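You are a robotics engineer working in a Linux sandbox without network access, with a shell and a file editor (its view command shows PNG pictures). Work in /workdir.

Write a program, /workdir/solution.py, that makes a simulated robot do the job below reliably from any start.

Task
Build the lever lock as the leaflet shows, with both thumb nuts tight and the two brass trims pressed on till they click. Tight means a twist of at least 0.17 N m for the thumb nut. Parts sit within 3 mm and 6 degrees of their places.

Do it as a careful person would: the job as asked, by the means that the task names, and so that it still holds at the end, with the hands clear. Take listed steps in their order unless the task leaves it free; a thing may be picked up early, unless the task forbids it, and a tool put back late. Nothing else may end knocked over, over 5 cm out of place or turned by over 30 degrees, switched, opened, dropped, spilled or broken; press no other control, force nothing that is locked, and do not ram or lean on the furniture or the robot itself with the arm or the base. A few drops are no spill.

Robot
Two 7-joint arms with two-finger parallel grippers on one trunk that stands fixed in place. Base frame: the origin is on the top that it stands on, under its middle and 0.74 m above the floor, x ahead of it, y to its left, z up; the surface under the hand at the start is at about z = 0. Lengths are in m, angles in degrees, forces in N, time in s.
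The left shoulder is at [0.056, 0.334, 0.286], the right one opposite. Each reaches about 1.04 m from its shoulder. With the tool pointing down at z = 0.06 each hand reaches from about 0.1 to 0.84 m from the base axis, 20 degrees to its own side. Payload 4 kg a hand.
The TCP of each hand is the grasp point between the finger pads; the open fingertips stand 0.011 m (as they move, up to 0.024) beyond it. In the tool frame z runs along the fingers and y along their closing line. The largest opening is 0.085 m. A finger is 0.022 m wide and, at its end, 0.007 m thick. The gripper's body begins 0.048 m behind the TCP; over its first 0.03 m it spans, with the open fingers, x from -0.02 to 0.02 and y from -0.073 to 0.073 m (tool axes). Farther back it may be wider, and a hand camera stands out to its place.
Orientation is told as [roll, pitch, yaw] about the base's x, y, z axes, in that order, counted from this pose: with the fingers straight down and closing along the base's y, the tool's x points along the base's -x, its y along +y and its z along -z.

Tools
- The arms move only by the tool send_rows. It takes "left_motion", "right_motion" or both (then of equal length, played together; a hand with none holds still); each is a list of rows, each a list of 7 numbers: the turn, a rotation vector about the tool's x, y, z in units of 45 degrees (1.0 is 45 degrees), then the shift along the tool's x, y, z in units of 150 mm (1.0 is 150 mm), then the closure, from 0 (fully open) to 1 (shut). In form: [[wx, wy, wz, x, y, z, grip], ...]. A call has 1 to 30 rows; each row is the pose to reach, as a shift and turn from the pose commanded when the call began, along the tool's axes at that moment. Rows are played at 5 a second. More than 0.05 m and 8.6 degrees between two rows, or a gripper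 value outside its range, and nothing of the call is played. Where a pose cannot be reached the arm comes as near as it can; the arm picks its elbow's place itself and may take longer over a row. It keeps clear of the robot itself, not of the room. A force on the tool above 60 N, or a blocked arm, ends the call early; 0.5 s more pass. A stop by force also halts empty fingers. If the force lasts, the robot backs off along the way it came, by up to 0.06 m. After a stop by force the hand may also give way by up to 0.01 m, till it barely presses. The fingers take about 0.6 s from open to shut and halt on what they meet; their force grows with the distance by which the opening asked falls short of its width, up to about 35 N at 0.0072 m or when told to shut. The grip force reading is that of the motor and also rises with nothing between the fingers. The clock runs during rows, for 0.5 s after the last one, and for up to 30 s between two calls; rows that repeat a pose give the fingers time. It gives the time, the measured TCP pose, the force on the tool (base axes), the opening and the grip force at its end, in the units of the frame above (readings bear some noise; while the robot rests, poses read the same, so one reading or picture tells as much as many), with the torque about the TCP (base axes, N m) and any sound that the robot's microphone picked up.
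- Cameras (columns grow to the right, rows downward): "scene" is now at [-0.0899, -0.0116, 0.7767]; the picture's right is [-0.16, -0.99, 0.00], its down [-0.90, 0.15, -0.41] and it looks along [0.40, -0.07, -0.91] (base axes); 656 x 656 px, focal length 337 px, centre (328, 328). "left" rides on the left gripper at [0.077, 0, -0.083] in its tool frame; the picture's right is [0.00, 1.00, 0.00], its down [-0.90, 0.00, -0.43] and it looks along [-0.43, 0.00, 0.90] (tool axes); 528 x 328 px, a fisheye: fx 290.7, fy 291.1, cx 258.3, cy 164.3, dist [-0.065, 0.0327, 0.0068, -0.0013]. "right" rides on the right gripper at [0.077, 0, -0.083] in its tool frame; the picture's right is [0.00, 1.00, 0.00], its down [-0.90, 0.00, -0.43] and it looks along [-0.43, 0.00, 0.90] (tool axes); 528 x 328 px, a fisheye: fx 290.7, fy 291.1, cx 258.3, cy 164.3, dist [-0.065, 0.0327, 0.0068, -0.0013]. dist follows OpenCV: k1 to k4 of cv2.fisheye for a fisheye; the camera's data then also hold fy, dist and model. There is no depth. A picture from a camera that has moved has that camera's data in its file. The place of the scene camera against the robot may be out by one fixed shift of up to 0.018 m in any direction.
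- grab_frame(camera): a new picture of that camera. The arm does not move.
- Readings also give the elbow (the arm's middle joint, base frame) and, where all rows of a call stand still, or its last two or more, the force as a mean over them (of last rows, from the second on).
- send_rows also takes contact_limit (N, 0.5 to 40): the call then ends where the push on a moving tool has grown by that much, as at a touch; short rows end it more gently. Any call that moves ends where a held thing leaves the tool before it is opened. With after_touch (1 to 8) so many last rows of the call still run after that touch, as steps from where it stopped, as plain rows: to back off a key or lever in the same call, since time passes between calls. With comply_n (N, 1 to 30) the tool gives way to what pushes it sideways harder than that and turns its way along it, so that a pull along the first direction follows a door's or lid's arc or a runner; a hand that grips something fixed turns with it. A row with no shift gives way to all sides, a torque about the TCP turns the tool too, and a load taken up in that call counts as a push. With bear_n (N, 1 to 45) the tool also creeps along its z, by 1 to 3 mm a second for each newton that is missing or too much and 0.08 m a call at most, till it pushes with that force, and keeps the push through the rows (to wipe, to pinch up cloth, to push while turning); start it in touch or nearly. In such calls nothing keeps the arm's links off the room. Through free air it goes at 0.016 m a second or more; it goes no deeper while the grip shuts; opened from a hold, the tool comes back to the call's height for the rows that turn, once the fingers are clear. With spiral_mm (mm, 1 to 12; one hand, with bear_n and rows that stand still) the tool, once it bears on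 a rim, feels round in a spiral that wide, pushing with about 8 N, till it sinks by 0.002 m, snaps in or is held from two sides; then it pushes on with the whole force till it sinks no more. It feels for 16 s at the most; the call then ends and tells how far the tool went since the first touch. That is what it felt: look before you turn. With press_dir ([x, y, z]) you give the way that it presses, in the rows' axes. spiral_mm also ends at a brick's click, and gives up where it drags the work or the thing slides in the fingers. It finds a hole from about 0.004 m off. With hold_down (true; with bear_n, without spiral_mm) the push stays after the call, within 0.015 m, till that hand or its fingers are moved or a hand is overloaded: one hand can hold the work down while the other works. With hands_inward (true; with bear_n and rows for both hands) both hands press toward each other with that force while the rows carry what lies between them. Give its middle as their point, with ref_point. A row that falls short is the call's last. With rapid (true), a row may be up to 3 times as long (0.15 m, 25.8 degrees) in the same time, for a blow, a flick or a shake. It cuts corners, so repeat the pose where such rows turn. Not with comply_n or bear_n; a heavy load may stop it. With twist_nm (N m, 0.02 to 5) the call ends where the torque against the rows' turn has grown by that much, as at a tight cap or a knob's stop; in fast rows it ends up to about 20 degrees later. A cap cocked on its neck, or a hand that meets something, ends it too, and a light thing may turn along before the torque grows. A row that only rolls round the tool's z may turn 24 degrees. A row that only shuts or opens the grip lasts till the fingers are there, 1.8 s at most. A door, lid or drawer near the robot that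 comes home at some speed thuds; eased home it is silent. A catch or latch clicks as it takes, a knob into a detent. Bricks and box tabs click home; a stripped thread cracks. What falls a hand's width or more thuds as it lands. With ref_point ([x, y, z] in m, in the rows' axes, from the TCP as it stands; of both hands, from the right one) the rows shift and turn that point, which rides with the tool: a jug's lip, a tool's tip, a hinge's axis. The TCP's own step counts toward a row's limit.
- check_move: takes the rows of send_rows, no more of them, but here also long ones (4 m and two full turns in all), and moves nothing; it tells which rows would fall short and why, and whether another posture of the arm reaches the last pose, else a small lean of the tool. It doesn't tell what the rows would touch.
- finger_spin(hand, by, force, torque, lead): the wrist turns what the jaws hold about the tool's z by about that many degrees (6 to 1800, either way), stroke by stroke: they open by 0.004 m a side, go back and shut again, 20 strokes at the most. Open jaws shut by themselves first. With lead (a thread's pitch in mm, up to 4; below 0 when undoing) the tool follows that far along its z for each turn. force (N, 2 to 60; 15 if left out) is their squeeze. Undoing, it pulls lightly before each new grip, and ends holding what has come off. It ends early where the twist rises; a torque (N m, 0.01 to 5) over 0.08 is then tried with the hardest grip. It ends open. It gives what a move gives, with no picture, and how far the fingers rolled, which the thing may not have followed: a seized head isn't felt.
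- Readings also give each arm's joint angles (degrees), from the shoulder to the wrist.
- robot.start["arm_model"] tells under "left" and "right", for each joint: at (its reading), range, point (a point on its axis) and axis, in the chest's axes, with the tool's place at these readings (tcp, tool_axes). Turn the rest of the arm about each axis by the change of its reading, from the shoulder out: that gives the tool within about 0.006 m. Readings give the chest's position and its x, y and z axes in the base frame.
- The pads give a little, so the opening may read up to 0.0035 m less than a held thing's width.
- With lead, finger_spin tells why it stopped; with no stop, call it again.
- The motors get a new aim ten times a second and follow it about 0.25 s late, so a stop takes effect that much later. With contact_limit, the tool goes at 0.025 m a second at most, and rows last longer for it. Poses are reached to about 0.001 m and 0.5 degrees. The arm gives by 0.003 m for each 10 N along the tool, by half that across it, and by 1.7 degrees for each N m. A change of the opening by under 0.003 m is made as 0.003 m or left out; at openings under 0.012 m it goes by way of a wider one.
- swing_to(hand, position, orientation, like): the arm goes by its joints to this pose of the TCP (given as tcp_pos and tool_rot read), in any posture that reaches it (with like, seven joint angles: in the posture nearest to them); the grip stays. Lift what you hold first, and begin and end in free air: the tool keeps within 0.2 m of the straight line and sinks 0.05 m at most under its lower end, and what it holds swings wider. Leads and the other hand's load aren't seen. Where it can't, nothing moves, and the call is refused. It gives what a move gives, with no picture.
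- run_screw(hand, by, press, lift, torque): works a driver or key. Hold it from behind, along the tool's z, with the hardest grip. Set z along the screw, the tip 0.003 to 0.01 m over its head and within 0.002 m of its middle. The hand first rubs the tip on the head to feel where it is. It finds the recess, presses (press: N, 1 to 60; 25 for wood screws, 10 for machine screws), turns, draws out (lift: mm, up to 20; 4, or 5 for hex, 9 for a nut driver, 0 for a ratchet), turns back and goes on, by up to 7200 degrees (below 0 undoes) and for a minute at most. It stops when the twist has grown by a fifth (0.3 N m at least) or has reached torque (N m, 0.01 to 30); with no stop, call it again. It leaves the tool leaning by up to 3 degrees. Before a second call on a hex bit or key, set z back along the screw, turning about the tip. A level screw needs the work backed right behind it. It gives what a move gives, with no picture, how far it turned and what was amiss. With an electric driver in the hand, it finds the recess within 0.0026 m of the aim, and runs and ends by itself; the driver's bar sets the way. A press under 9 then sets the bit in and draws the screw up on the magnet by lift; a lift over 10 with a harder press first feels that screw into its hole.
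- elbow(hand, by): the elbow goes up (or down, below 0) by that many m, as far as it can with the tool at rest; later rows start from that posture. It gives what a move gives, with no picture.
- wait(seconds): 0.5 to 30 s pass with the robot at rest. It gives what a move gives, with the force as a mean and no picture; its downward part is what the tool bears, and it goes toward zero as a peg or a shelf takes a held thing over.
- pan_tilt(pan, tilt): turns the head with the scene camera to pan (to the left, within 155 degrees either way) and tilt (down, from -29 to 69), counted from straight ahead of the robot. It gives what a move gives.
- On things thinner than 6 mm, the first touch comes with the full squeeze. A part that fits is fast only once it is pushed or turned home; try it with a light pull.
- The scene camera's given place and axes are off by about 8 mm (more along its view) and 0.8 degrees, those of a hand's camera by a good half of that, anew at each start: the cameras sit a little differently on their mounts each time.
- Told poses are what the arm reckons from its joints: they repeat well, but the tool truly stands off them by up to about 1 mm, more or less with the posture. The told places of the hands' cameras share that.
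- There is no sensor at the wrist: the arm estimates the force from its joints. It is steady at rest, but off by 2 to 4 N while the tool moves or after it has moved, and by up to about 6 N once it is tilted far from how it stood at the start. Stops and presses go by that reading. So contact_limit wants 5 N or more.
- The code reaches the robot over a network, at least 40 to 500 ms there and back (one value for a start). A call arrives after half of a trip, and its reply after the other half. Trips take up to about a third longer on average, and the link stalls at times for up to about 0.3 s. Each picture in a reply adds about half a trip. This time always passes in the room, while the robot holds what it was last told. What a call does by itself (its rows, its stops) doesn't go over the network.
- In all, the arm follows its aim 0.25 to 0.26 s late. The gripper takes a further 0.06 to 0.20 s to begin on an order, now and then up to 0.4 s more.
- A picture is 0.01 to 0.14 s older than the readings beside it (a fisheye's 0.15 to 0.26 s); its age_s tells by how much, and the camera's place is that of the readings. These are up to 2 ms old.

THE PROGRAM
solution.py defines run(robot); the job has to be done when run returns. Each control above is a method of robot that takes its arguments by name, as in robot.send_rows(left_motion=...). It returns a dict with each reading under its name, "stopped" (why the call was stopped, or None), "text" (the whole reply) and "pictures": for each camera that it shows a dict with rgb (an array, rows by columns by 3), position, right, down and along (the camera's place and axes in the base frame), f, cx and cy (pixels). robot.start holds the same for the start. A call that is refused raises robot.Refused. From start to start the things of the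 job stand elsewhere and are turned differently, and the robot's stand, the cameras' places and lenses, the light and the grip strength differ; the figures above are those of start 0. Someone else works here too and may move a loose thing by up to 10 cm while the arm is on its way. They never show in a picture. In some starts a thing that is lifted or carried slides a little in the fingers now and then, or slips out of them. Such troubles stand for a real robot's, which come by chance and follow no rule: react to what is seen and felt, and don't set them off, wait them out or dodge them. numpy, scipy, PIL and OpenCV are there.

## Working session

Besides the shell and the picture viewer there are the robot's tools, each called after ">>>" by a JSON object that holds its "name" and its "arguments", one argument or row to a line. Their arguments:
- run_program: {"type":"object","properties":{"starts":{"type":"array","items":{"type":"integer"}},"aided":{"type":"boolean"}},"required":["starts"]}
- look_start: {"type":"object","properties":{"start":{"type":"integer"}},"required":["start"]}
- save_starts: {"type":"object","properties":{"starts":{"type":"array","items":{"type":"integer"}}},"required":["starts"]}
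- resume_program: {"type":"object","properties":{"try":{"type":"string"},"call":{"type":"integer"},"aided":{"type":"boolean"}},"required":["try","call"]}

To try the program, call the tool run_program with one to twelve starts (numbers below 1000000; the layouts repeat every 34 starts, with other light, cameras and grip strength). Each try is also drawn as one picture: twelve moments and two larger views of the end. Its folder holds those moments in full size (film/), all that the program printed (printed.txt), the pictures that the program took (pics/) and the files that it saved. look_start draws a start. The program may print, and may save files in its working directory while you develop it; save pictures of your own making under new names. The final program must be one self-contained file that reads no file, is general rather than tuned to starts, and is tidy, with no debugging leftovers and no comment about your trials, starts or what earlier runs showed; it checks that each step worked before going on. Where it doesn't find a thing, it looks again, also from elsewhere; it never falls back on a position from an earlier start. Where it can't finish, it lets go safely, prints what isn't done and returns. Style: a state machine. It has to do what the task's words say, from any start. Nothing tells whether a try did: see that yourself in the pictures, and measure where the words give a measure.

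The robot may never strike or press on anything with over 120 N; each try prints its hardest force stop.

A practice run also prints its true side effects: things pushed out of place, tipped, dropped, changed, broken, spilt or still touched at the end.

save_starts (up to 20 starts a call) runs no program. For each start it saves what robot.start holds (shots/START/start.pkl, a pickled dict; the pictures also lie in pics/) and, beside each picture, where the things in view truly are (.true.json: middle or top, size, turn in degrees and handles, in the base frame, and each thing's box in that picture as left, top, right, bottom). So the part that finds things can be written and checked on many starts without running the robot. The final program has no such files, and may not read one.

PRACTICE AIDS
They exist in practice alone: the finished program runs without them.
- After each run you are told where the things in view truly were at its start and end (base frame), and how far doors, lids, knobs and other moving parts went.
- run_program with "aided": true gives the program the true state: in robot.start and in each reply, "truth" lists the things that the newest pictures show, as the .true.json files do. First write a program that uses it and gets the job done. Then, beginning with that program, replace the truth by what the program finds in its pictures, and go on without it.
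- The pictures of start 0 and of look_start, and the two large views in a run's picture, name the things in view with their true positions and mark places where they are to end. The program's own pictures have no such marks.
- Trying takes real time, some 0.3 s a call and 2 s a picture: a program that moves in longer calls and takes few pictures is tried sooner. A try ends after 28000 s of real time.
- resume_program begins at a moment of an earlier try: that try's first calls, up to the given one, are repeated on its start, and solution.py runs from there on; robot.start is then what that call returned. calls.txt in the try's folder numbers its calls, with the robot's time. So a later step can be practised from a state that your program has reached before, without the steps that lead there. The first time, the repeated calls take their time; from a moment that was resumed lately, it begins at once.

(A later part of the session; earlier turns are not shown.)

```bash
cd /workdir && cat src/40_finding.py | cut -c1-170
```

```text
# ----------------------------------------------------------------------------------------------
# Finding things in pictures
# ----------------------------------------------------------------------------------------------

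def case_guesses(picture):
    """Poses at which the picture may show the case, the likeliest first."""
    tiles = np.array(list(itertools.product(range(-100, 900, 130), range(-900, 950, 130), [0])), float)
    tiles = tiles[picture.inside(picture.project(tiles), 10)]
    found = [match(picture, CASE_OUTLINE, [planar(*tile, yaw) for yaw in range(0, 180, 6)], 75)[0] for tile in tiles]
    guesses = []
    for _, pose in sorted(found, key=lambda item: -item[0])[:5]:
        for flip in (0, 180):
            near = match(picture, CASE, [pose @ turn(z=flip + yaw) for yaw in (-3, 0, 3)], 12)[0][1]
            near = fit([picture], CASE, near, [10, 10, 3, 0, 0, 10])
            guesses.append((agreement(picture, CASE, near) + 0.15 * paper_behind(picture, near), near))
    return sorted(guesses, key=lambda item: -item[0])


def paper_behind(picture, case):
    """How bright the picture is where the leaflet stands behind a case in this pose, from 0 to 1."""
    x, z = np.meshgrid(np.linspace(-180, 180, 19), np.linspace(10, 150, 8))
    pixels = picture.project(apply(case, np.dstack([x, LEAFLET_FOOT + z * np.tan(LEAFLET_SLOPE), z])))
    return float(np.median(picture.sample(pixels).min(2))) / 255


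def locate(picture, shape, poses, radius, tint=None, others=(), step=10.0, tries=3):
    """The likeliest few poses of a thing that lies within `radius` of one of these, which are `step` degrees apart."""
    found = []
    for score, pose in match(picture, shape, poses, radius, tint)[:tries]:
        if score < 0.45 and len(poses) > 1 and tint is not None:
            break
        middle = apply(pose, shape.points.mean(0))
        about = [planar(*middle, yaw) @ shift(*-middle) @ pose for yaw in np.array([-0.4, -0.2, 0, 0.2, 0.4]) * step]
        pose = match(picture, shape, about, 6, tint)[0][1] if step else pose
        found.append(fit([picture], shape, pose, [2, 2, 0, 0, 0, 3], shift(*middle), others))
    return found


def large_things(picture, shape):
    """Poses at which a large flat thing may lie anywhere in the picture."""
    rough = match(picture.levelled(2.5), shape, [planar(*picture.eye[:2], 0, yaw) for yaw in range(0, 360, 5)], 330)
    return [locate(picture, shape, [pose @ turn(z=flip) for flip in (0, 180)], 20, step=8, tries=1)[0] for _, pose in rough[:2]]


def patches(picture, colour, taken=0):
    """Points on the bench where the picture shows patches of this colour outside the `taken` pixels, the clearest first."""
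    thinnest = np.ones([int({"coil": 3, "steel": 7}.get(colour, 4) / picture.grain) + 1] * 2)
    smooth = cv2.GaussianBlur(cv2.morphologyEx(picture.tint(colour) * (1 - taken), cv2.MORPH_OPEN, thinnest), (0, 0), 3 / picture.grain)
    rows, columns = np.nonzero((smooth == cv2.dilate(smooth, np.ones((5, 5)))) & (smooth > 0.25))
    order = np.argsort(-smooth[rows, columns])
    points = picture.on_plane(np.c_[columns, rows][order].astype(float), 12)
    return spaced(points[length(points - picture.eye) < 480], 18)


def lying_keys(picture, heights):
    """Points at which the picture may show the key lying flat at one of these heights, the likeliest first."""
    poses = [planar(*picture.eye[:2], z, yaw) @ rest for z in heights for rest in KEY.rests for yaw in range(0, 360, 8)]
    return spaced([apply(pose, KEY.middle) for _, pose in match(picture.levelled(1.5), KEY.shape, poses, 200)], 25)


def meet(pictures, kind, pose, radius):
    """Slides the part over each picture and puts it where the lines of sight meet; gives a score and that pose."""
    middle, scores, points = apply(pose, kind.shape.points.mean(0)), [], []
    for picture in pictures:
        score, moved = (match(picture, kind.shape, [pose], radius, picture.tint(kind.colour)) or [(0, pose)])[0]
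        scores.append(score)
        points.append(middle + (moved - pose)[:3, 3])
    rays = unit(np.array(points) - [picture.eye for picture in pictures])
    across = 1.002 * np.eye(3) - rays[:, None] * rays[..., None]
    point = np.linalg.solve(across.sum(0), np.einsum("nij,nj->i", across, points))
    miss = length(np.einsum("nij,nj->ni", across, point - points)).max()
    return np.mean(scores) - 0.04 * max(0, miss - 1), shift(*(point - middle)) @ pose


def attitudes(pictures, kind, point, radius, count):
    """The likeliest poses of a part that lies anyhow near the point: each on one of its sides, and tilted to fit best."""
    sides = [planar(*point, yaw) @ side @ shift(*-kind.middle) for side in kind.sides
             for yaw in np.arange(0, 360 / (kind.turns if abs(side[2, 2]) > 0.9 else 1), np.clip(400 / kind.radius, 8, 20))]
    begun = []
    for _, pose in sorted((meet(pictures, kind, pose, radius) for pose in sides), key=lambda item: -item[0]):
        if len(begun) < count and all(apart(pose @ twin, old)[1] > 35 for old in begun for twin in kind.twins):
            begun.append(pose)
            best = meet(pictures, kind, pose, 5)
            for angle, axis in itertools.product((22, 14, 8), np.eye(3)):
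                tilted = (best[1] @ kind.turned(*axis * way) for way in (angle, -angle))
                best = max(best, *(meet(pictures, kind, pose, 4) for pose in tilted), key=lambda item: item[0])
            yield pose, best[1]


def settled(kind, pose, relief):
    """The pose near this one in which the part lies lowest on the relief."""
    middle = apply(pose, kind.middle)
    tilts = Rotation.from_rotvec(grid(np.arange(-12, 13), np.arange(-12, 13), 0), degrees=True)
    points = (apply(pose, kind.shape.points[::2]) - middle) @ tilts.as_matrix().transpose(0, 2, 1)
    sinks = relief.headroom(points * (0.93, 0.93, 1) + middle)
    best = np.argmax(sinks - 0.3 * tilts.magnitude())
    return shift(*middle - sinks[best] * UP) @ turn(*tilts[best].as_rotvec(degrees=True)) @ shift(*-middle) @ pose


def likeness(picture, kind, pose, others=()):
    """How well the picture bears out a part in this pose, by its edges and its colour: 0 to 1."""
    shown = picture.shows(apply(pose, kind.shape.points[::4]), others).mean()
    edges = agreement(picture, kind.shape, pose, others)
    if kind in BOARDS:
        top = np.dstack(np.meshgrid(*np.linspace(kind.shape.low, kind.shape.high, 12)[1:-1, :2].T, BOARD))
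        red, _, blue = np.moveaxis(picture.sample(picture.project(apply(pose, top))), 2, 0)
        edges *= np.interp(np.mean(red > 1.25 * blue), (0.2, 0.5), (0.5, 1.05))
    if shown < 0.3 or kind.colour is None:
        return (1.5 if kind is KEY else 1.3) * edges * min(1.0, 0.2 + shown)
    body, tint = picture.silhouette(kind.shape, pose), picture.tint(kind.colour)
    rim = int(2 * picture.focal[0] / length(pose[:3, 3] - picture.eye)) + 1
    around = cv2.dilate(body, None, iterations=2 * rim) > cv2.dilate(body, None, iterations=rim // 2)
    colour = tint[body > 0].mean() - (0.5 if kind is FOLLOWER else 1) * tint[around].mean()
    return float(colour if kind is SPRING else (edges + colour) / 2) * min(1.0, 0.2 + shown)


def mottling(picture, pose):
    """How unevenly the top of a nut in this pose is lit; 0 if that face is not in sight."""
    points = np.concatenate([np.c_[arc(0, 0, radius), np.full(36, 13)] for radius in np.linspace(5, 9.2, 7)])
    points = points[picture.shows(apply(pose, points), [(NUT.shape, pose)])]
    if len(points) < 100:
        return 0.0
    light = np.log(picture.sample(picture.project(apply(pose, points))).mean(1) + 20)
    x, y, _ = points.T
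    terms = np.c_[np.ones(len(x)), x, y, x * x - y * y, x * y]
    return np.std(light - terms @ np.linalg.lstsq(terms, light, rcond=None)[0])


def evidence(pictures, kind, pose, others):
    """How well the pictures bear out a part in this pose. Either way up a nut has much the same outline, but its top is plain."""
    worth = np.mean([likeness(picture, kind, pose, others) for picture in pictures])
    if kind is NUT and len(pictures) > 1 and tilt_of(pose) < 45:
        worth -= np.interp(max(mottling(picture, pose) for picture in pictures), (0.012, 0.035), (0, 0.25))
    return worth


def either_side_up(pictures, kind, pose, others):
    """Of a part in this pose and the same turned over, the pose whose few telltale edges the pictures bear out."""
    over = TURNED_OVER[kind]
    marked = cdist(kind.shape.points, apply(over, kind.shape.points)).min(1) > 0.75
    poses = pose, fit(pictures, kind.shape, pose @ over, [1, 1, 0.3, 1, 1, 2], shift(*apply(pose, kind.middle)), others)
    return max(poses, key=lambda pose: sum(agreement(picture, kind.shape, pose, others, marked) for picture in pictures))


def see_case(picture, guess, radius, others=(), shape=CASE):
    """The case's pose in the picture, sought within `radius` of the guess, and how well it fits."""
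    if radius:
        yaws = np.arange(-(radius // 6), radius // 6 + 1) * 2
        guess = match(picture, CASE, [guess @ turn(z=yaw) for yaw in yaws], radius)[0][1]
    for spread in ([5, 5, 3, 0.5, 0.5, 3], [2, 2, 1, 0.3, 0.3, 1]):
        guess = fit([picture], shape, guess, spread, others=others)
    return guess, agreement(picture, shape, guess, others)


def see_slot(picture, pose):
    """The pose of the standing barrel, turned so that its slot lies where the picture shows the gap in its top."""
    turns = [pose @ turn(z=yaw) for yaw in range(0, 360, 3)]
    gap = grid((-1.5, 0, 1.5), (-5.5, -6.5, -7.5), BARREL.shape.high[2])
    colours = picture.sample(picture.project(np.array([apply(turned, gap) for turned in turns])))
    return fit([picture], BARREL.shape, turns[np.argmax(length(colours - np.median(colours, 0)).sum(1))], [2, 2, 0, 0, 0, 3])


def see_coil(picture, pose):
    """The pose of the spring, slid along its axis if the picture clearly shows its curved wires over another stretch."""
    x, y, z = apply(inverse(pose), picture.eye) - SPRING.middle
    along, across = np.arange(-160, 160) / 4, np.linspace(-2.5, 2.5, 15)
    ridge = apply(pose @ SPRING.turned(x=np.degrees(np.arctan2(-y, z))), grid(along, across, 12.8))
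    light = np.log(picture.sample(picture.project(ridge).reshape(len(along), -1, 2)).mean(2) + 20)
    wiry = np.interp(np.sqrt(np.polyfit(across, light.T, 1, full=True)[1] / len(across)), (0.015, 0.04), (-1, 1))
    mouth = 12.8 * max(abs(x) - 16, 0) / np.hypot(y, z)

    def score(slide):
        toward_eye = np.sign(x) * (along - slide)
        return np.select([toward_eye < -16, toward_eye < 16, toward_eye < 16 + mouth], [-1, 1, 0.5], -1) @ wiry / 4

    slide = max(along[abs(along) <= 10], key=score)
    note("coil", slide, score(slide) - score(0))
    return pose @ shift(x=slide) if score(slide) > score(0) + 9 else pose


def see_spindle(pictures, held):
    """How far the held knob is turned from this pose, by the tip of its square spindle in these pictures.

    The spindle mirrors its surroundings: its faces, the edge between them and the ground have other colours in each."""
    first, pose = pictures[0], pictures[0].tool @ held
    if not first.shows(apply(pose, [(0, 0, 0), (0, 0, 3)]), [(KNOB_HEAD, pose)]).all():
        return 0.0
    near, head = (cv2.dilate(first.silhouette(shape, pose), None, iterations=margin)
                  for shape, margin in ((KNOB_SPINDLE, 3), (KNOB_HEAD, 2)))
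    pixels, axis = np.argwhere(near > head)[:, ::-1], 10 * pose[:3, 2]
    light = np.hstack([(picture.image[near > head] / picture.image[near > head].mean()) ** 1.6 for picture in pictures])

    def misfit(values):
        yaw, across, down, swell, sharpness = values
        tip = apply(pose @ turn(z=yaw), KNOB_SPINDLE.solids[0][0][0])
        tip = np.roll(tip, 1 - np.argmin(length(tip - first.eye)), 0)[:3]
        corners = first.project(np.r_[tip[:1] + axis, tip, tip[:0:-1] + axis]) + (across, down)
        normals = unit(corners[1:] - corners[[0, 1, 2, 3, 2]])[:, ::-1] * (-1, 1)
        beyond = np.tanh(np.exp(sharpness) * (pixels @ normals.T - np.sum(corners[1:] * normals, 1) - swell * (np.arange(5) < 4)))
        body = np.prod((1 - beyond[:, :4]) / 2, 1, keepdims=True)
        terms = np.c_[(1 - body) * np.c_[np.ones(len(pixels)), pixels - corners[2]], body * beyond[:, 4:] ** np.arange(3)]
        return np.r_[(light - terms @ np.linalg.lstsq(terms, light, rcond=None)[0]).ravel(), 0.15 * values[3:]]

    fits = (least_squares(misfit, [yaw, 0, 0, 0, 0], x_scale=[5, 1, 1, 1, 1], loss="soft_l1", f_scale=0.04, max_nfev=25)
            for yaw in (-30, -8, 8, 30))
    return wrap(min(fits, key=lambda result: result.cost).x[0], 90)


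def see_held(picture, kind, held, trust):
    """The pose, in the tool's axes, of a part that was last known to be held in the given one.

    A pose to which it may have slid must fit better by `trust`. The key shows too little of itself to tell."""
    grip, before = picture.tool @ shift(z=tip_depth(picture.opening) - 5), picture.tool @ held
    if kind is SPRING:
        before = see_coil(picture, before)
    guesses = [before] if kind is KEY else [before, *slides(picture, kind.shape, before, grip)]
    fits = [fit([picture], kind.shape, guess, [1, 0.4, 0.7, 0.5, 1, 2], grip) for guess in guesses]
    worths = [likeness(picture, kind, pose) + trust * (rank == 0) for rank, pose in enumerate(fits)]
    note("held", np.array(worths))
    pose = fits[np.argmax(worths)]
    if kind is KNOB:
        pose = pose @ turn(z=yaw_of(inverse(pose) @ before))
    return inverse(picture.tool) @ pose


class Part:
    """A part as it was last seen, from where, and how sure that sighting is.

    One that has `strayed` need not rest in its usual way; `views` are the close pictures taken of it where it lies."""

    def __init__(self, kind, pose, worth=1.0, eye=None, strayed=False):
        self.kind, self.pose, self.worth, self.strayed, self.views = kind, pose, worth, strayed, []
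        self.eye = self.middle + 200 * UP if eye is None else eye

    @property
    def distance(self):
        return length(self.eye - self.middle)

    def seated(self, height):
        """The pose on the same line of sight in which the part rests at this height."""
        ray = self.eye - self.middle
        return shift(*ray * (height - apply(self.pose, self.kind.shape.points)[:, 2].min()) / ray[2]) @ self.pose

    @property
    def middle(self):
        return apply(self.pose, self.kind.middle)

    @property
    def points(self):
        return apply(self.pose, self.kind.shape.points[::3])

    def covers(self, picture, point):
        """Whether the picture shows this part where it would show the point."""
        return Delaunay(picture.project(self.points)).find_simplex(picture.project(point)) >= 0

    def overlaps(self, other):
        gap = length(self.middle - other.middle)
        if self.strayed or other.strayed:
            return self.kind is other.kind and gap < self.kind.radius
        if gap > self.kind.radius + other.kind.radius or (self.kind in BOARDS) != (other.kind in BOARDS):
< truncated lines 263-296 >
...self):
        return [(kind, self.case @ place) for kind, place in self.fitted]

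    def assembly(self):
        return Assembly([(CASE, np.eye(4)), *((kind.shape, place) for kind, place in self.fitted)])

    def spots(self):
        """A grid of points over the part of the bench where parts may lie."""
        spots = apply(self.case, grid(range(-480, 401, 30), range(-330, 391, 30), 8))
        return spots[(self.room.workplace(spots) > 10) & (self.room.robot(spots) > 10)]

    def things(self, without=None):
        """The lock and the loose parts, as shapes with their poses."""
        return self.lock() + [(part.kind.shape, part.pose) for part in self.loose if part is not without]

    def ours(self, points):
        """Which points lie on this kit's share of the bench."""
        x, y, _ = np.moveaxis(apply(self.room.back, points), -1, 0)
        return (x > -500) & (x < 410) & (y > -365) & (self.room.workplace(points) > 0) & (self.room.robot(points) > 0)

    def in_case(self, points, margin=0):
        return np.all(np.abs(apply(inverse(self.case), points)[..., :2]) - margin < (85, 73), -1)

    def in_the_way(self, kind, place):
        """The loose part, if any, that one of this kind would meet as it comes down into its place."""
        points = apply(self.case @ place, kind.shape.points)
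        near = [part for part in self.loose if part.kind not in (kind, *BOARDS) and self.in_case(part.points, 15).any()]
        return next((part for part in near if Relief(part.middle, [(part.kind.shape, part.pose)]).headroom(points, 3) < 0), None)

    def support(self, kind, eye, point):
        """The heights at which a part seen from the eye in line with the point may rest, the likeliest first."""
        for board in self.of_kind(*BOARDS):
            top, shape = 2 * BOARD if board.kind is LEVER_BOARD and kind in LEVERS else BOARD, board.kind.shape
            share = (top + kind.middle[2] - point[2]) / (eye[2] - point[2])
            local = apply(inverse(board.pose), point + (eye - point) * share)
            inside = min(*(local - shape.low)[:2], *(shape.high - local)[:2])
            if inside > -4:
                return [top] if inside > 4 else [top, 0]
        return [0]

    def share_shown(self, picture, part):
        points = part.points[::5]
        tall = [(other.kind.shape, other.pose) for other in self.of_kind(KEY, KNOB) if other is not part]
        return np.mean(picture.shows(points, [(CASE, self.case), *tall]) & self.room.in_sight(picture.eye, points, picture.balls))

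    def rate(self, picture, kind, pose):
        part = Part(kind, pose, 0.0, picture.eye)
        if self.ours(part.points).mean() > 0.6 and self.in_case(part.points).mean() < 0.3:
            clear = self.room.in_sight(picture.eye, part.points[::5], picture.balls).mean()
            part.worth = likeness(picture, kind, pose, [(CASE, self.case)]) * (1 + clear) / 2
        return part

    def track(self, picture, part):
        """The part as the picture shows it, if it has hardly moved."""
        kind = part.kind
        if kind is KEY and tilt_of(part.pose) < 20 and self.of_kind(KEY_BOARD):
            pose = self.of_kind(KEY_BOARD)[0].pose @ KEY_STAND
            return self.rate(picture, KEY, fit([picture], KEY.shape, pose, [0.5, 0.5, 0, 0, 0, 1]))
        pose = locate(picture, kind.shape, [part.pose], 6, picture.tint(kind.colour), [(CASE, self.case)], step=8 if kind.radius > 30 else 20)[0]
        return self.rate(picture, kind, pose)

    def recognise(self, picture, kind, point):
        """The part of this kind that best explains the patch at the point."""
        found = [Part(kind, np.eye(4), 0.0)]
        for height, (rank, rest) in itertools.product(self.support(kind, picture.eye, point), enumerate(kind.rests)):
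            turns = kind.turns if abs(rest[2, 2]) > 0.99 else 1
            yaws = np.arange(0, 360 / turns, 15 if kind.radius < 25 else 10) if turns < ROUND else [0]
            middle = picture.on_plane(picture.project(point), height + apply(rest, kind.middle)[2])
            poses = [planar(*middle[:2], height, yaw) @ rest for yaw in yaws]
            for pose in locate(picture, kind.shape, poses, kind.radius, picture.tint(kind.colour), [(CASE, self.case)],
                               step=12 * (turns < ROUND), tries=2):
                found.append(self.rate(picture, kind, pose))
                found[-1].worth -= 0.05 * (rank > 0)
        return max(found, key=lambda part: part.worth)

    def measure(self, picture, part):
        """The part as this close picture shows it, together with the earlier ones if it has not moved since."""
        now = self.track(picture, part)
        if part.kind.colour:
            anew = self.recognise(picture, part.kind, part.middle)
            now = anew if anew.worth > now.worth + 0.02 else now
        if part.kind is BARREL:
            now.pose = see_slot(picture, now.pose)
        now.views = [picture, *(part.views if length(now.middle - part.middle) < 6 else [])]
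        if len(now.views) > 1:
            now.pose = fit(now.views, part.kind.shape, now.pose, [2, 2, 0, 0, 0, 3], shift(*now.middle), [(CASE, self.case)])
        return now

    def confirm(self, picture, part):
        """The part, whose pose is well known, as this picture shows it."""
        pose = fit([picture], part.kind.shape, part.pose, [1.5, 1.5, 0, 0, 0, 2], shift(*part.middle), self.lock())
        return Part(part.kind, pose, likeness(picture, part.kind, pose, self.lock()))

    def work_out(self, pictures, kind, point, radius, count=6, without=None):
        """The part that best explains what the pictures show near the point, if it may lie anyhow and on anything."""
        things = self.lock() + [(part.kind.shape, part.pose) for part in self.loose
                                if part.worth > self.SURE and not part.strayed and part is not without]
        relief, found = Relief(point, things), []

        def weigh(pose, at_rest):
            for spread in [[2, 2, 0.3, 0, 0, 4]] if at_rest else [[3, 3, 3, 6, 6, 6]] * 2:
                pose = fit(pictures, kind.shape, pose, spread, shift(*apply(pose, kind.middle)), things)
            if kind is SPRING:
                pose = pose @ kind.turned(x=-np.degrees(np.arctan2(pose[2, 1], pose[2, 2])))
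            part = Part(kind, pose, 0.06 * at_rest - 0.04 * (kind.tilt(pose) > 140), pictures[-1].eye, strayed=True)
            sunk, gap = np.mean(relief.headroom(part.points[:, None]) < -2), relief.headroom(part.points, 1.5)
            part.worth += evidence(pictures, kind, pose, things)
            part.worth -= 0.8 * sunk + np.clip(0.015 * (gap - 2), 0, 0.25) + np.mean(~self.ours(part.points))
            found.append(part)

        def weigh_both(plain, tilted):
            weigh(tilted, False)
            for pose in (plain, found[-1].pose):
                weigh(meet(pictures[:1], kind, settled(kind, pose, relief), 6)[1], True)

        for poses in attitudes(pictures, kind, point, radius, count):
            weigh_both(*poses)
        if kind is KEY:
            weigh_both(*[max(found, key=lambda part: part.worth).pose @ turn(z=180)] * 2)
        return max(found, key=lambda part: part.worth)

    def identify(self, pictures, part):
        """The part as these close pictures show it: as it was thought to lie, or anyhow near there or at a lead.

        The key stands only in a hole, and then shows so little that it is taken to be there until the fingers miss it."""
        kind, pose, lock = part.kind, part.pose, self.lock()
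        if kind is KEY and tilt_of(pose) < 45:
            for hole in self.case @ dict(STEPS)[KEY], *(board.pose @ KEY_STAND for board in self.of_kind(KEY_BOARD)):
                if length((hole - pose)[:2, 3]) < 12 and not self.refutals(standing := Part(KEY, hole, strayed=True)):
                    return standing
            pose = level(pose, pose[2, 3]) @ KEY.rests[0]
        pose = fit(pictures, kind.shape, pose, [2, 2, 0, 0, 0, 4], shift(*apply(pose, kind.middle)), lock)
        found = [Part(kind, pose, evidence(pictures, kind, pose, lock), pictures[-1].eye, strayed=True)]
        for point in spaced([part.middle, *itertools.islice(self.leads(pictures[0], kind), 4)], 25):
            found.append(self.work_out(pictures, kind, point, 22, without=part))
            if max(sighting.worth for sighting in found) > (0.8 if kind is KEY else 0.65):
                break
        note("identify", np.array([sighting.worth for sighting in found]))
        best = max(found, key=lambda sighting: sighting.worth - 0.15 * self.refutals(sighting))
        if kind in TURNED_OVER:
            best.pose = either_side_up(pictures, kind, best.pose, lock)
        return best

    def sits(self, pictures, kind, place):
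        """The pose, in the case's axes, in which the pictures show the part in its place; None if they do not."""
        others, found = self.lock(), []
        for picture in pictures:
            case, _ = see_case(picture, self.case, 0, [(kind.shape, self.case @ place)], self.assembly())
            pose = see_coil(picture, case @ place) if kind is SPRING else case @ place
            pose = fit([picture], kind.shape, pose, [1.5, 1.5, 0.5, 0.5, 0.5, 3], others=others)
            worth = agreement(picture, kind.shape, pose, others) + likeness(picture, kind, pose, others)
            note("sits", worth, (inverse(case @ place) @ pose)[:3, 3], rotation_vector(inverse(case @ place) @ pose))
            show(picture, [(self.assembly(), case), (kind.shape, pose)])
            found.append((worth, level(inverse(case) @ pose, place[2, 3])))
        worth, pose = max(found, key=lambda item: item[0])
        return pose if worth > kind.proof and np.all(apart(pose, place) < (2.6, 5)) else None

    def leads(self, picture, kind):
        """Points at which the picture may show a part of this kind that has strayed, the likeliest first."""
        if kind is COVER:
            points = [apply(pose, kind.middle) for pose in large_things(picture, kind.shape)]
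        elif kind is KEY:
            points = lying_keys(picture, (2, LID + 3))[:6]
        else:
            known = self.fitted_in_place() + [(part.kind, part.pose) for part in self.loose if part.worth > self.SURE]
            alike = {"brass": "yellow", "yellow": "brass"}.get(kind.colour), kind.colour
            masks = [picture.silhouette(other.shape, pose) for other, pose in known if other.colour and other.colour in alike]
            taken = cv2.dilate(np.max([0 * picture.rgb[..., 0], *masks], 0), None, iterations=3)
            points = patches(picture, kind.colour, taken)
        for point in points:
            ray = picture.on_plane(picture.project(point), np.arange(80.0, 5, -2)[:, None])
            point = ray[np.argmax(np.r_[Relief(point, self.things()).headroom(ray[:-1, None]) < 6, True])]
            if self.ours(point) and (self.maybe_inside or not self.in_case(point, 6)):
                if self.room.in_sight(picture.eye, point[None], picture.balls) and picture.shows(point[None]):
                    yield point

    def search(self, picture, kinds):
        """Adds the parts of these kinds that the picture shows in places not yet accounted for."""
        for kind in kinds:
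            if kind is KEY and self.of_kind(KEY_BOARD):
                self.add([self.track(picture, Part(KEY, KEY_STAND))])
            if kind is self.strayed:
                self.add([self.work_out([picture], kind, point, min(kind.radius, 40), 3)
                          for point in itertools.islice(self.leads(picture, kind), 5)])
            if kind.colour is None and kind is not KEY:
                self.add([self.rate(picture, kind, pose) for pose in large_things(picture, kind.shape)])
        for colour in COLOURS:
            if any(kind.colour == colour for kind in kinds):
                alike = [kind for kind in dict.fromkeys(self.wanted) if kind.colour == colour]
                points = patches(picture, colour)
                points = points[self.ours(points) & ~self.in_case(points) & picture.shows(points, [(CASE, self.case)])]
                for point in points[self.room.in_sight(picture.eye, points, picture.balls)][:12]:
                    sure = [part for part in self.loose if part.worth > self.SURE and part.kind not in BOARDS]
                    if not any(part.covers(picture, point) for part in sure):
                        self.add([self.recognise(picture, kind, point) for kind in alike])

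    def add(self, sightings):
        """Keeps the surest sightings that do not overlap, as many of each kind as are wanted."""
        for part in sightings:
            part.strayed = part.kind is self.strayed
        sightings, self.loose = self.loose + sightings, []
        for part in sorted(sightings, key=lambda part: -part.worth):
            room = self.wanted.count(part.kind) > len(self.of_kind(part.kind))
            if room and part.worth > self.DOUBTFUL + 0.25 * self.refutals(part) and not any(map(part.overlaps, self.loose)):
                self.loose.append(part)

    def refutals(self, part):
        """How often a sighting like this one has proved false."""
        return sum((old.kind, old.strayed) == (part.kind, part.strayed) and length(old.middle - part.middle) < 15
                   for old in self.refuted)

    def replace(self, part, *parts):
        self.loose = [*parts, *(other for other in self.loose if other is not part)]

    def refute(self, part):
        """Forgets a part that is not where it was thought to be."""
        self.replace(part)
        self.refuted.append(part)

    def observe(self, picture, known=None):
        """Checks the known parts that the picture shows, but for the `known` one, and looks for the missing ones."""
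        for part in sorted(self.loose, key=lambda part: part.kind not in BOARDS):
            distance = length(part.middle - picture.eye)
            steady = part is known or part.strayed
            if not steady and distance < max(part.distance, 260) and self.share_shown(picture, part) > 0.85:
                now = self.track(picture, part)
                if now.worth > min(part.worth, self.SURE) and now.distance < part.distance + 40:
                    part.pose, part.worth, part.eye = now.pose, now.worth, now.eye
                elif now.worth < self.DOUBTFUL + 0.1:
                    part.worth = min(part.worth, self.DOUBTFUL + 0.01)
        sought = []
        while kinds := [kind for kind in self.missing() if kind not in sought]:
            self.search(picture, kinds)
            sought += kinds
        for part in self.loose:
            heights = self.support(part.kind, part.eye, part.middle)
            steady = part is known or part.strayed or part.kind in BOARDS
            if not steady and all(length(part.seated(z) - part.pose).max() > 1 for z in heights):
                part.pose = part.seated(heights[0])
```

```bash
cd /workdir && ls runs/040_start610/pics | grep png | head -60 | tr '\n' ' '; cat m.py; grep grab_frame runs/040_start610/calls.txt | head -40 | tr '\n' ';'; cat runs/040_start610/pics/$(ls runs/040_start610/pics | grep json | sed -n 14p)
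```

```text
000_left.png 000_right.png 000_scene.png 003_right.png 006_right.png 009_right.png 012_right.png 015_left.png 022_left.png 026_left.png 030_left.png 034_left.png 038_left.png 063_left.png 075_left.png 080_right.png 098_right.png 1000_left.png 1004_left.png 1020_left.png 1026_left.png 104_right.png 1050_left.png 1054_left.png 1060_right.png 1078_right.png 1083_right.png 1088_right.png 1093_right.png 1098_right.png 1103_right.png 1108_right.png 110_right.png 1113_right.png 1118_right.png 1123_right.png 1148_right.png 1151_right.png 1156_left.png 116_right.png 1171_left.png 1176_left.png 1181_left.png 1186_left.png 1191_left.png 1196_left.png 1202_left.png 1207_left.png 1212_left.png 1217_left.png 122_right.png 1241_left.png 1245_left.png 1250_right.png 1266_right.png 1271_right.png 1276_right.png 1281_right.png 1286_right.png 128_right.png import sys,cv2,numpy as np
# m.py cols scale files... -> v/m.png
cols,s=int(sys.argv[1]),float(sys.argv[2]); ims=[]
for f in sys.argv[3:]:
    i=cv2.imread(f); i=cv2.resize(i,None,fx=s,fy=s,interpolation=cv2.INTER_AREA if s<1 else cv2.INTER_CUBIC); cv2.putText(i,f[-28:],(3,14),0,0.5,(0,255,255),1); ims.append(i)
h=max(i.shape[0] for i in ims); w=max(i.shape[1] for i in ims)
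ims=[cv2.copyMakeBorder(i,0,h-i.shape[0],0,w-i.shape[1],0) for i in ims]
while len(ims)%cols: ims.append(ims[0]*0)
cv2.imwrite('/workdir/v/m.png',np.vstack([np.hstack(ims[i:i+cols]) for i in range(0,len(ims),cols)]))
2 14.4 s grab_frame;4 24.8 s grab_frame;6 33.2 s grab_frame;8 40.0 s grab_frame;10 46.5 s grab_frame;15 65.8 s grab_frame;18 70.3 s grab_frame;21 77.8 s grab_frame;24 82.3 s grab_frame;27 93.1 s grab_frame;48 119.3 s grab_frame;58 135.2 s grab_frame;62 147.0 s grab_frame;78 168.8 s grab_frame;83 177.9 s grab_frame;88 187.2 s grab_frame;93 196.5 s grab_frame;98 205.7 s grab_frame;103 215.0 s grab_frame;108 224.3 s grab_frame;113 233.4 s grab_frame;122 248.6 s grab_frame;126 253.2 s grab_frame;142 277.1 s grab_frame;147 283.1 s grab_frame;152 288.4 s grab_frame;157 294.2 s grab_frame;162 300.0 s grab_frame;167 305.7 s grab_frame;172 311.4 s grab_frame;177 317.1 s grab_frame;182 322.8 s grab_frame;187 328.3 s grab_frame;211 358.0 s grab_frame;214 362.6 s grab_frame;220 375.8 s grab_frame;235 393.3 s grab_frame;240 398.9 s grab_frame;245 404.3 s grab_frame;250 410.0 s grab_frame;{"position": [0.3546, 0.0274, 0.1423], "right": [-0.0007, 1.0, -0.0], "down": [0.7611, 0.0005, 0.6486], "along": [0.6486, 0.0004, -0.7611], "f": 290.7, "cx": 258.3, "cy": 164.3, "fy": 291.1, "dist": [-0.065, 0.0327, 0.0068, -0.0013], "model": "fisheye", "age_s": 0.197}
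```

```bash
cd /workdir && cat dev/r_dev.py; cat build.sh; sed -n 258,300p src/40_finding.py; sed -n 55,103p src/20_shapes.py
```

```text
# ---- development harness ----
import pickle, glob, os, json, traceback
np.set_printoptions(precision=2,suppress=True,linewidth=200)
_G=dict(n=0,calls=0,pic=0,job=None,state='')
_KINDS={K.name:K for K in [s[0] for s in STEPS]+BOARDS}
def _fmt(a):
    if isinstance(a,(float,np.floating)): return '%.2f'%a
    if isinstance(a,np.ndarray): return '['+' '.join('%.2f'%x for x in a.ravel())+']'
    return str(a)
def note(*a):
    with open('log.txt','a') as f: f.write('%d %.0fs '%(_G['calls'],_G.get('t',0))+' '.join(map(_fmt,a))+'\n')
def show(pic,items,s=3):
    im=cv2.resize(np.ascontiguousarray(pic.rgb[:,:,::-1]),None,fx=s,fy=s,interpolation=cv2.INTER_CUBIC)
    for k,(sh,T) in enumerate(items):
        idx,_=pic.visible(sh,T,[o for o in items if o[0] is not sh])
        for q in pic.project(apply(T,sh.points[idx]))*s+(s-1)/2:
            cv2.circle(im,tuple(np.round(q*16).astype(int)),9,[(0,255,0),(255,0,255),(0,0,255),(255,255,0)][k%4],-1,cv2.LINE_AA,4)
    cv2.imwrite('o%03d_%s.jpg'%(_G['pic'],_G['state']),cv2.rotate(im,cv2.ROTATE_180),[1,88])
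class _P(pickle.Pickler):
    def persistent_id(self,o):
        if isinstance(o,Kind): return ('K',o.name)
        if o is _G['robot']: return ('R',)
        if isinstance(o,type) and globals().get(o.__name__) is o and o.__module__==Job.__module__: return ('T',o.__name__)
        if isinstance(o,Shape):
            for k,v in globals().items():
                if v is o: return ('T',k)
            for k,v in _KINDS.items():
                if v.shape is o: return ('S',k)
    def reducer_override(self,o):
        if isinstance(o,Picture):
            d={k:v for k,v in vars(o).items() if k in('camera','tool','opening','fingers','rgb','focal','centre','fisheye','told','pose','balls')}
            d['tints']={}
            return object.__new__,(Picture,),d
        return NotImplemented
class _U(pickle.Unpickler):
    def persistent_load(self,p):
        return _KINDS[p[1]] if p[0]=='K' else _G['robot'] if p[0]=='R' else _KINDS[p[1]].shape if p[0]=='S' else globals()[p[1]]
Picture.image=functools.cached_property(lambda s:s.rgb.astype(np.float32)); Picture.image.__set_name__(Picture,'image')
def _dump(o,f):
    with open(f,'wb') as h: _P(h).dump(o)
def _load(f):
    with open(f,'rb') as h: return _U(h).load()
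_call=Cell.call
def _logged(self,name,**k):
    try: r=_call(self,name,**k)
    except NoWay as e: note('REFUSED',name,e,{a:np.round(b,3).tolist() if a!='hand' else b for a,b in k.items() if 'motion' not in a}); raise
    finally: _G['calls']+=1
    _G['t']=r.get('time_s',_G.get('t',0)); _G['last']=r
    extra=[l for l in r.get('text','').split('\n') if not l.startswith(('left','right','time_s','chest','head pan','taken','stopped','strokes','fingers rolled'))]
    if r.get('stopped') and 'as much as was asked' not in r['stopped'] or extra: note('!!',name,r.get('stopped'),extra)
    with open('text.txt','a') as f: f.write('#%d %s %s\n%s\n'%(_G['calls'],name,{a:b for a,b in k.items() if 'motion' not in a},r.get('text','')))
    return r
Cell.call=_logged
_play=Arm.play
def _played(self,poses,*a,**k):
    r=_play(self,poses,*a,**k)
    with open('aims.txt','a') as f: f.write(json.dumps([_G['calls'],self.side,bool(r),poses[-1].tolist(),self.tool.tolist(),self.joints.tolist(),self.read('ft_force').tolist()])+'\n')
    return r
Arm.play=_played
_look=Arm.look
def _saved(self):
    p=_look(self); _G['pic']+=1; _dump(p,'p%03d_%s.pkl'%(_G['pic'],_G['state'])); return p
Arm.look=_saved
def _key(r): return '%.4f_%.4f_%.1f'%(sum(r['left_tcp_pos']),sum(r['right_tcp_pos']),r['time_s'])
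def _hook(job,state):
    _G['state']=state.__name__; _G['job']=job
    if _G.get('last') and job.bench:
        keep=job.cell.reading; job.cell.reading={k:v for k,v in keep.items() if k not in('pictures','truth')}
        os.makedirs('st',exist_ok=True); f='st/%s.pkl'%_key(keep)
        if not os.path.exists(f): _dump((job,state.__name__,_G['calls'],_G['pic']),f)
        job.cell.reading=keep
    note('>>',state.__name__,len(job.bench.fitted) if job.bench else '')
def _wrap(name):
    f=getattr(Job,name)
    @functools.wraps(f)
    def g(self,*a):
        if _G.get('depth'): return f(self,*a)
        _hook(self,g); t0=time.process_time(); _G['depth']=1
        try:
            if STOP(self,name): return None
            return f(self,*a)
        except (Trouble,Stuck) as e: note('TROUBLE',name,e); raise
        except Exception: note('EXCEPTION',traceback.format_exc()); raise
        finally:
            _G['depth']=0
            if time.process_time()-t0>8: note('cpu',time.process_time()-t0)
    setattr(Job,name,g)
def STOP(job,name): return False
_run=run
def run(robot):
    _G['robot']=robot
    for n in STATES: _wrap(n)
    try:
        if robot.start['time_s']>0.5:
            num=lambda k:np.array(list(map(float,k.split('_'))))*(100,100,1)
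            f=min(sorted(glob.glob('/workdir/runs/*_%s/st/*.pkl'%os.getcwd().split('_')[-1]),reverse=True),key=lambda f:round(length(num(os.path.basename(f)[:-4])-num(_key(robot.start))),1))
            note('key',_key(robot.start))
            job,name,_G['calls'],_G['pic']=_load(f); job.cell.reading=robot.start; note('resumed',f)
            job.run(RESUME(job,name))
        else: _run(robot)
    except Exception: note(traceback.format_exc()); print(traceback.format_exc()[-600:])
def RESUME(job,name): return getattr(job,name)
STATES='find_case survey seek examine accept note_slip pass_over choose approach grasp gauge carry align insert screw centre press release inspect note_done recover set_down give_up finish'.split()
#!/bin/bash
# build.sh [extra dev file] : concatenates src into solution.py
cat /workdir/src/[1-8]*.py "$@" > /workdir/solution.py
python -c "import ast,sys; ast.parse(open('/workdir/solution.py').read())" && wc -l /workdir/solution.py
    def overlaps(self, other):
        gap = length(self.middle - other.middle)
        if self.strayed or other.strayed:
            return self.kind is other.kind and gap < self.kind.radius
        if gap > self.kind.radius + other.kind.radius or (self.kind in BOARDS) != (other.kind in BOARDS):
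            return False
        return any(np.mean(Delaunay(a.points[:, :2]).find_simplex(b.points[:, :2]) >= 0) > 0.2
                   for a, b in ((self, other), (other, self)))


class Bench:
    """What is known of the bench: the case with the parts fitted so far, the boards and the loose parts.

    A part of the kind that has `strayed` is sought in any attitude, and in the case too if it is `maybe_inside`."""

    SURE, DOUBTFUL = 0.55, 0.3

    def __init__(self, case, room):
        self.case, self.room = case, room
        self.fitted, self.loose, self.refuted = [], [], []
        self.strayed, self.maybe_inside = None, False

    @property
    def wanted(self):
        return BOARDS + [kind for kind, _ in STEPS[len(self.fitted):]]

    def of_kind(self, *kinds):
        return [part for part in self.loose if part.kind in kinds]

    def missing(self):
        """The kinds of which not all parts have been seen for sure."""
        sure = [part.kind for part in self.loose if part.worth > self.SURE]
        return [kind for kind in dict.fromkeys(self.wanted) if sure.count(kind) < self.wanted.count(kind)]

    def lock(self):
        """The case and the fitted parts, as shapes with their poses."""
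        return [(CASE, self.case), *((kind.shape, pose) for kind, pose in self.fitted_in_place())]

    def fitted_in_place(self):
        return [(kind, self.case @ place) for kind, place in self.fitted]

    def assembly(self):
        return Assembly([(CASE, np.eye(4)), *((kind.shape, place) for kind, place in self.fitted)])


PADS = open_pads()
PAD_ROOTS = Shape(block(-13, 8, -55, 55, -36, -26), spacing=5)


# ----------------------------------------------------------------------------------------------
# The lock's case. Its axes: x along the long side, y from the keyhole's wall toward the latch.
# ----------------------------------------------------------------------------------------------

FLOOR, RIM, STUD_TOP, PLATE = 22.5, 46.8, 60.3, 3.9
PIVOT, SPINDLE, KEYHOLE = (-8, -8), (28, -8), (-22, -34)
STUDS = (-56, -40), (60, 12)


def pin(x, y, radius, top):
    return lathe(x, y, [(radius, FLOOR), (radius, top - 1.5), (radius - 1, top)])


def ring(x, y, inner, outer, z0, z1):
    return disc(x, y, outer, z0, z1), disc(x, y, inner, z0, z1, hole=True)


def keyhole(radius, slot, reach):
    start = np.degrees(np.arcsin(slot / radius))
    return np.r_[arc(0, 0, radius, start - 90, 270 - start), [(-slot, -reach), (slot, -reach)]]


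CASE = Shape(
    prism(rounded(-86, 86, -74, 74, 3), 0.6, 17.8),
    block(-80, 80, -60, 60, 17.8, FLOOR),
    prism([(-80, -60), (80, -60), (80, -38.1), (76.15, -38.1), (76.15, -56.15), (-76.15, -56.15),
           (-76.15, -22.9), (-80, -22.9)], FLOOR, RIM),
    prism([(80, -26), (80, 60), (-80, 60), (-80, 46), (-76.15, 46), (-76.15, 56.15), (76.15, 56.15),
           (76.15, -26)], FLOOR, RIM),
    block(-80, -76.15, 7, 24.1, FLOOR, RIM),
    *ring(*SPINDLE, 11.4, 14.5, FLOOR, 25.5), *ring(*KEYHOLE, 9.35, 12.3, FLOOR, 25.1),
    block(-23.45, -20.55, -43.3, -39.05, FLOOR, 25.1),
    pin(*PIVOT, 3.45, 47), pin(14.35, 6.8, 2, 34), pin(26.05, 12, 2, 34),
    *(pin(x, y, 3.05, STUD_TOP) for x, y in STUDS),
    block(-35.8, -26.2, 39.8, 45, FLOOR, 30.5), block(-35.8, -26.2, 25.2, 30.3, FLOOR, 30.5),
    block(15.2, 21.3, 39.9, 45.8, FLOOR, 30.6), block(30.7, 33.4, 29.2, 40.8, FLOOR, 25.7),
    block(66.8, 76.15, 27.2, 42.8, FLOOR, 35.4),
    *(block(x - 2.2, x + 2.2, y - 1.3, y + 1.3, FLOOR, 28) for x in (37.5, 62.6) for y in (26.7, 43.5)),
    *(disc(x, y, 3.35, 17.8, 19.3) for x in (-76.45, 76.45) for y in (-67.2, 67.2)),
    disc(30, -44.1, 3.35, FLOOR, 23.7), disc(-66.2, 15.9, 3.35, FLOOR, 23.7),
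    spacing=1.5)
CASE_OUTLINE = Shape(block(-86, 86, -74, 74, 0, 17.8), block(-80, 80, -60, 60, 17.8, RIM),
                     block(-76, 76, -56, 56, FLOOR, RIM, hole=True), spacing=5)
```

```bash
cd /workdir && P=runs/040_start610/pics; python m.py 3 1 $P/038_left.png $P/063_left.png $P/075_left.png $P/080_right.png $P/098_right.png $P/104_right.png $P/110_right.png $P/116_right.png $P/122_right.png; sed -n 75,125p runs/040_start610/calls.txt | tr '\n' ';'; ls $P | grep png | sort -n | sed -n 14,40p | tr '\n' ' '
```

```text
75 166.5 s swing_to;76 167.7 s swing_to;77 168.4 s send_rows;78 168.8 s grab_frame;79 169.8 s send_rows;80 174.5 s send_rows;81 175.8 s send_rows;82 177.5 s send_rows;83 177.9 s grab_frame;84 179.2 s send_rows;85 183.7 s send_rows;86 185.0 s send_rows;87 186.9 s send_rows;88 187.2 s grab_frame;89 188.5 s send_rows;90 193.1 s send_rows;91 194.4 s send_rows;92 196.1 s send_rows;93 196.5 s grab_frame;94 197.8 s send_rows;95 202.4 s send_rows;96 203.7 s send_rows;97 205.4 s send_rows;98 205.7 s grab_frame;99 206.8 s send_rows;100 211.6 s send_rows;101 212.9 s send_rows;102 214.6 s send_rows;103 215.0 s grab_frame;104 216.3 s send_rows;105 220.8 s send_rows;106 222.2 s send_rows;107 223.9 s send_rows;108 224.3 s grab_frame;109 225.6 s send_rows;110 230.1 s send_rows;111 231.3 s send_rows;112 233.1 s send_rows;113 233.4 s grab_frame;114 234.7 s send_rows;115 239.3 s send_rows;116 241.4 s send_rows;117 242.2 s send_rows;118 243.9 s send_rows;119 245.3 s send_rows;120 246.4 s send_rows;121 248.2 s send_rows;122 248.6 s grab_frame;123 249.9 s send_rows;124 251.5 s swing_to;125 252.9 s send_rows;063_left.png 075_left.png 080_right.png 098_right.png 104_right.png 110_right.png 116_right.png 122_right.png 128_right.png 133_right.png 139_right.png 149_right.png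 153_right.png 171_right.png 176_right.png 182_right.png 187_right.png 193_right.png 198_right.png 203_right.png 209_right.png 214_right.png 219_right.png 245_right.png 248_right.png 255_left.png 271_left.png 
```

View /workdir/v/m.png

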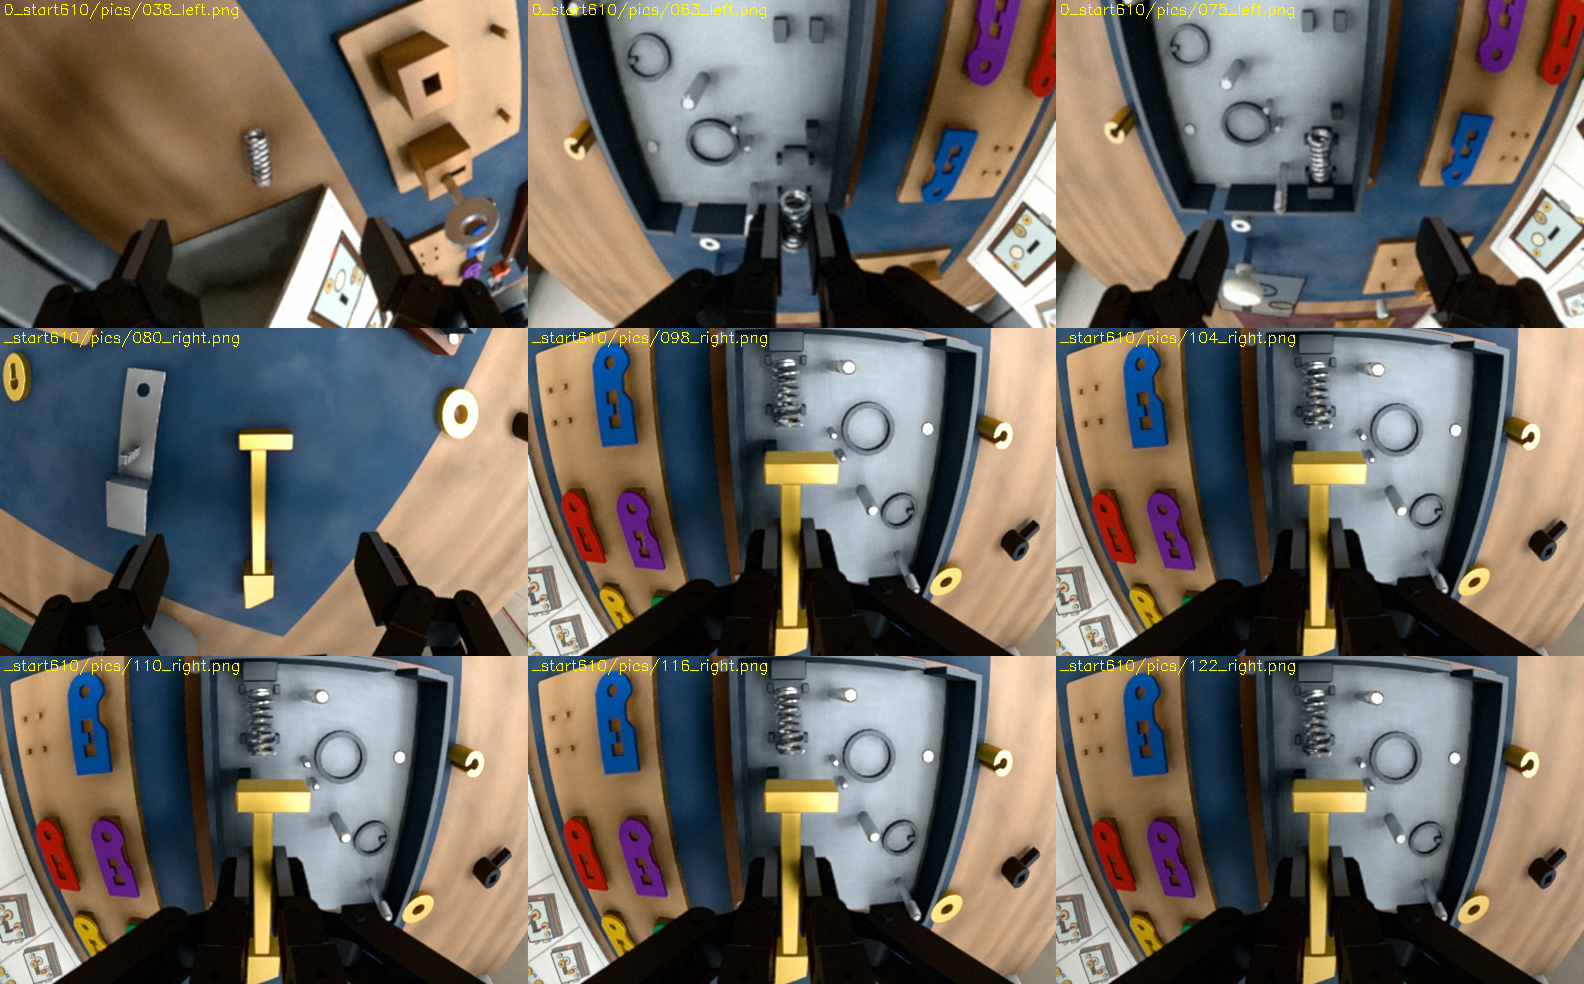

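```bash
cd /workdir && P=runs/040_start610/pics; python - <<'E'
import cv2,numpy as np
P='/workdir/runs/040_start610/pics/'
def c(f,x0,y0,x1,y1,s):
    i=cv2.imread(P+f)[y0:y1,x0:x1]; i=cv2.resize(i,None,fx=s,fy=s,interpolation=cv2.INTER_CUBIC); cv2.putText(i,f,(3,14),0,0.5,(0,255,255),1); return i
a=[c('038_left.png',210,100,310,220,4),c('063_left.png',218,150,318,270,4),c('075_left.png',214,100,314,220,4),c('098_right.png',210,0,310,120,4)]
cv2.imwrite('/workdir/v/a.png',np.hstack(a))
E
python m.py 3 1 $P/149_right.png $P/153_right.png $P/171_right.png $P/176_right.png $P/219_right.png $P/245_right.png $P/248_right.png $P/255_left.png $P/271_left.png
```

```text
(no output)
```

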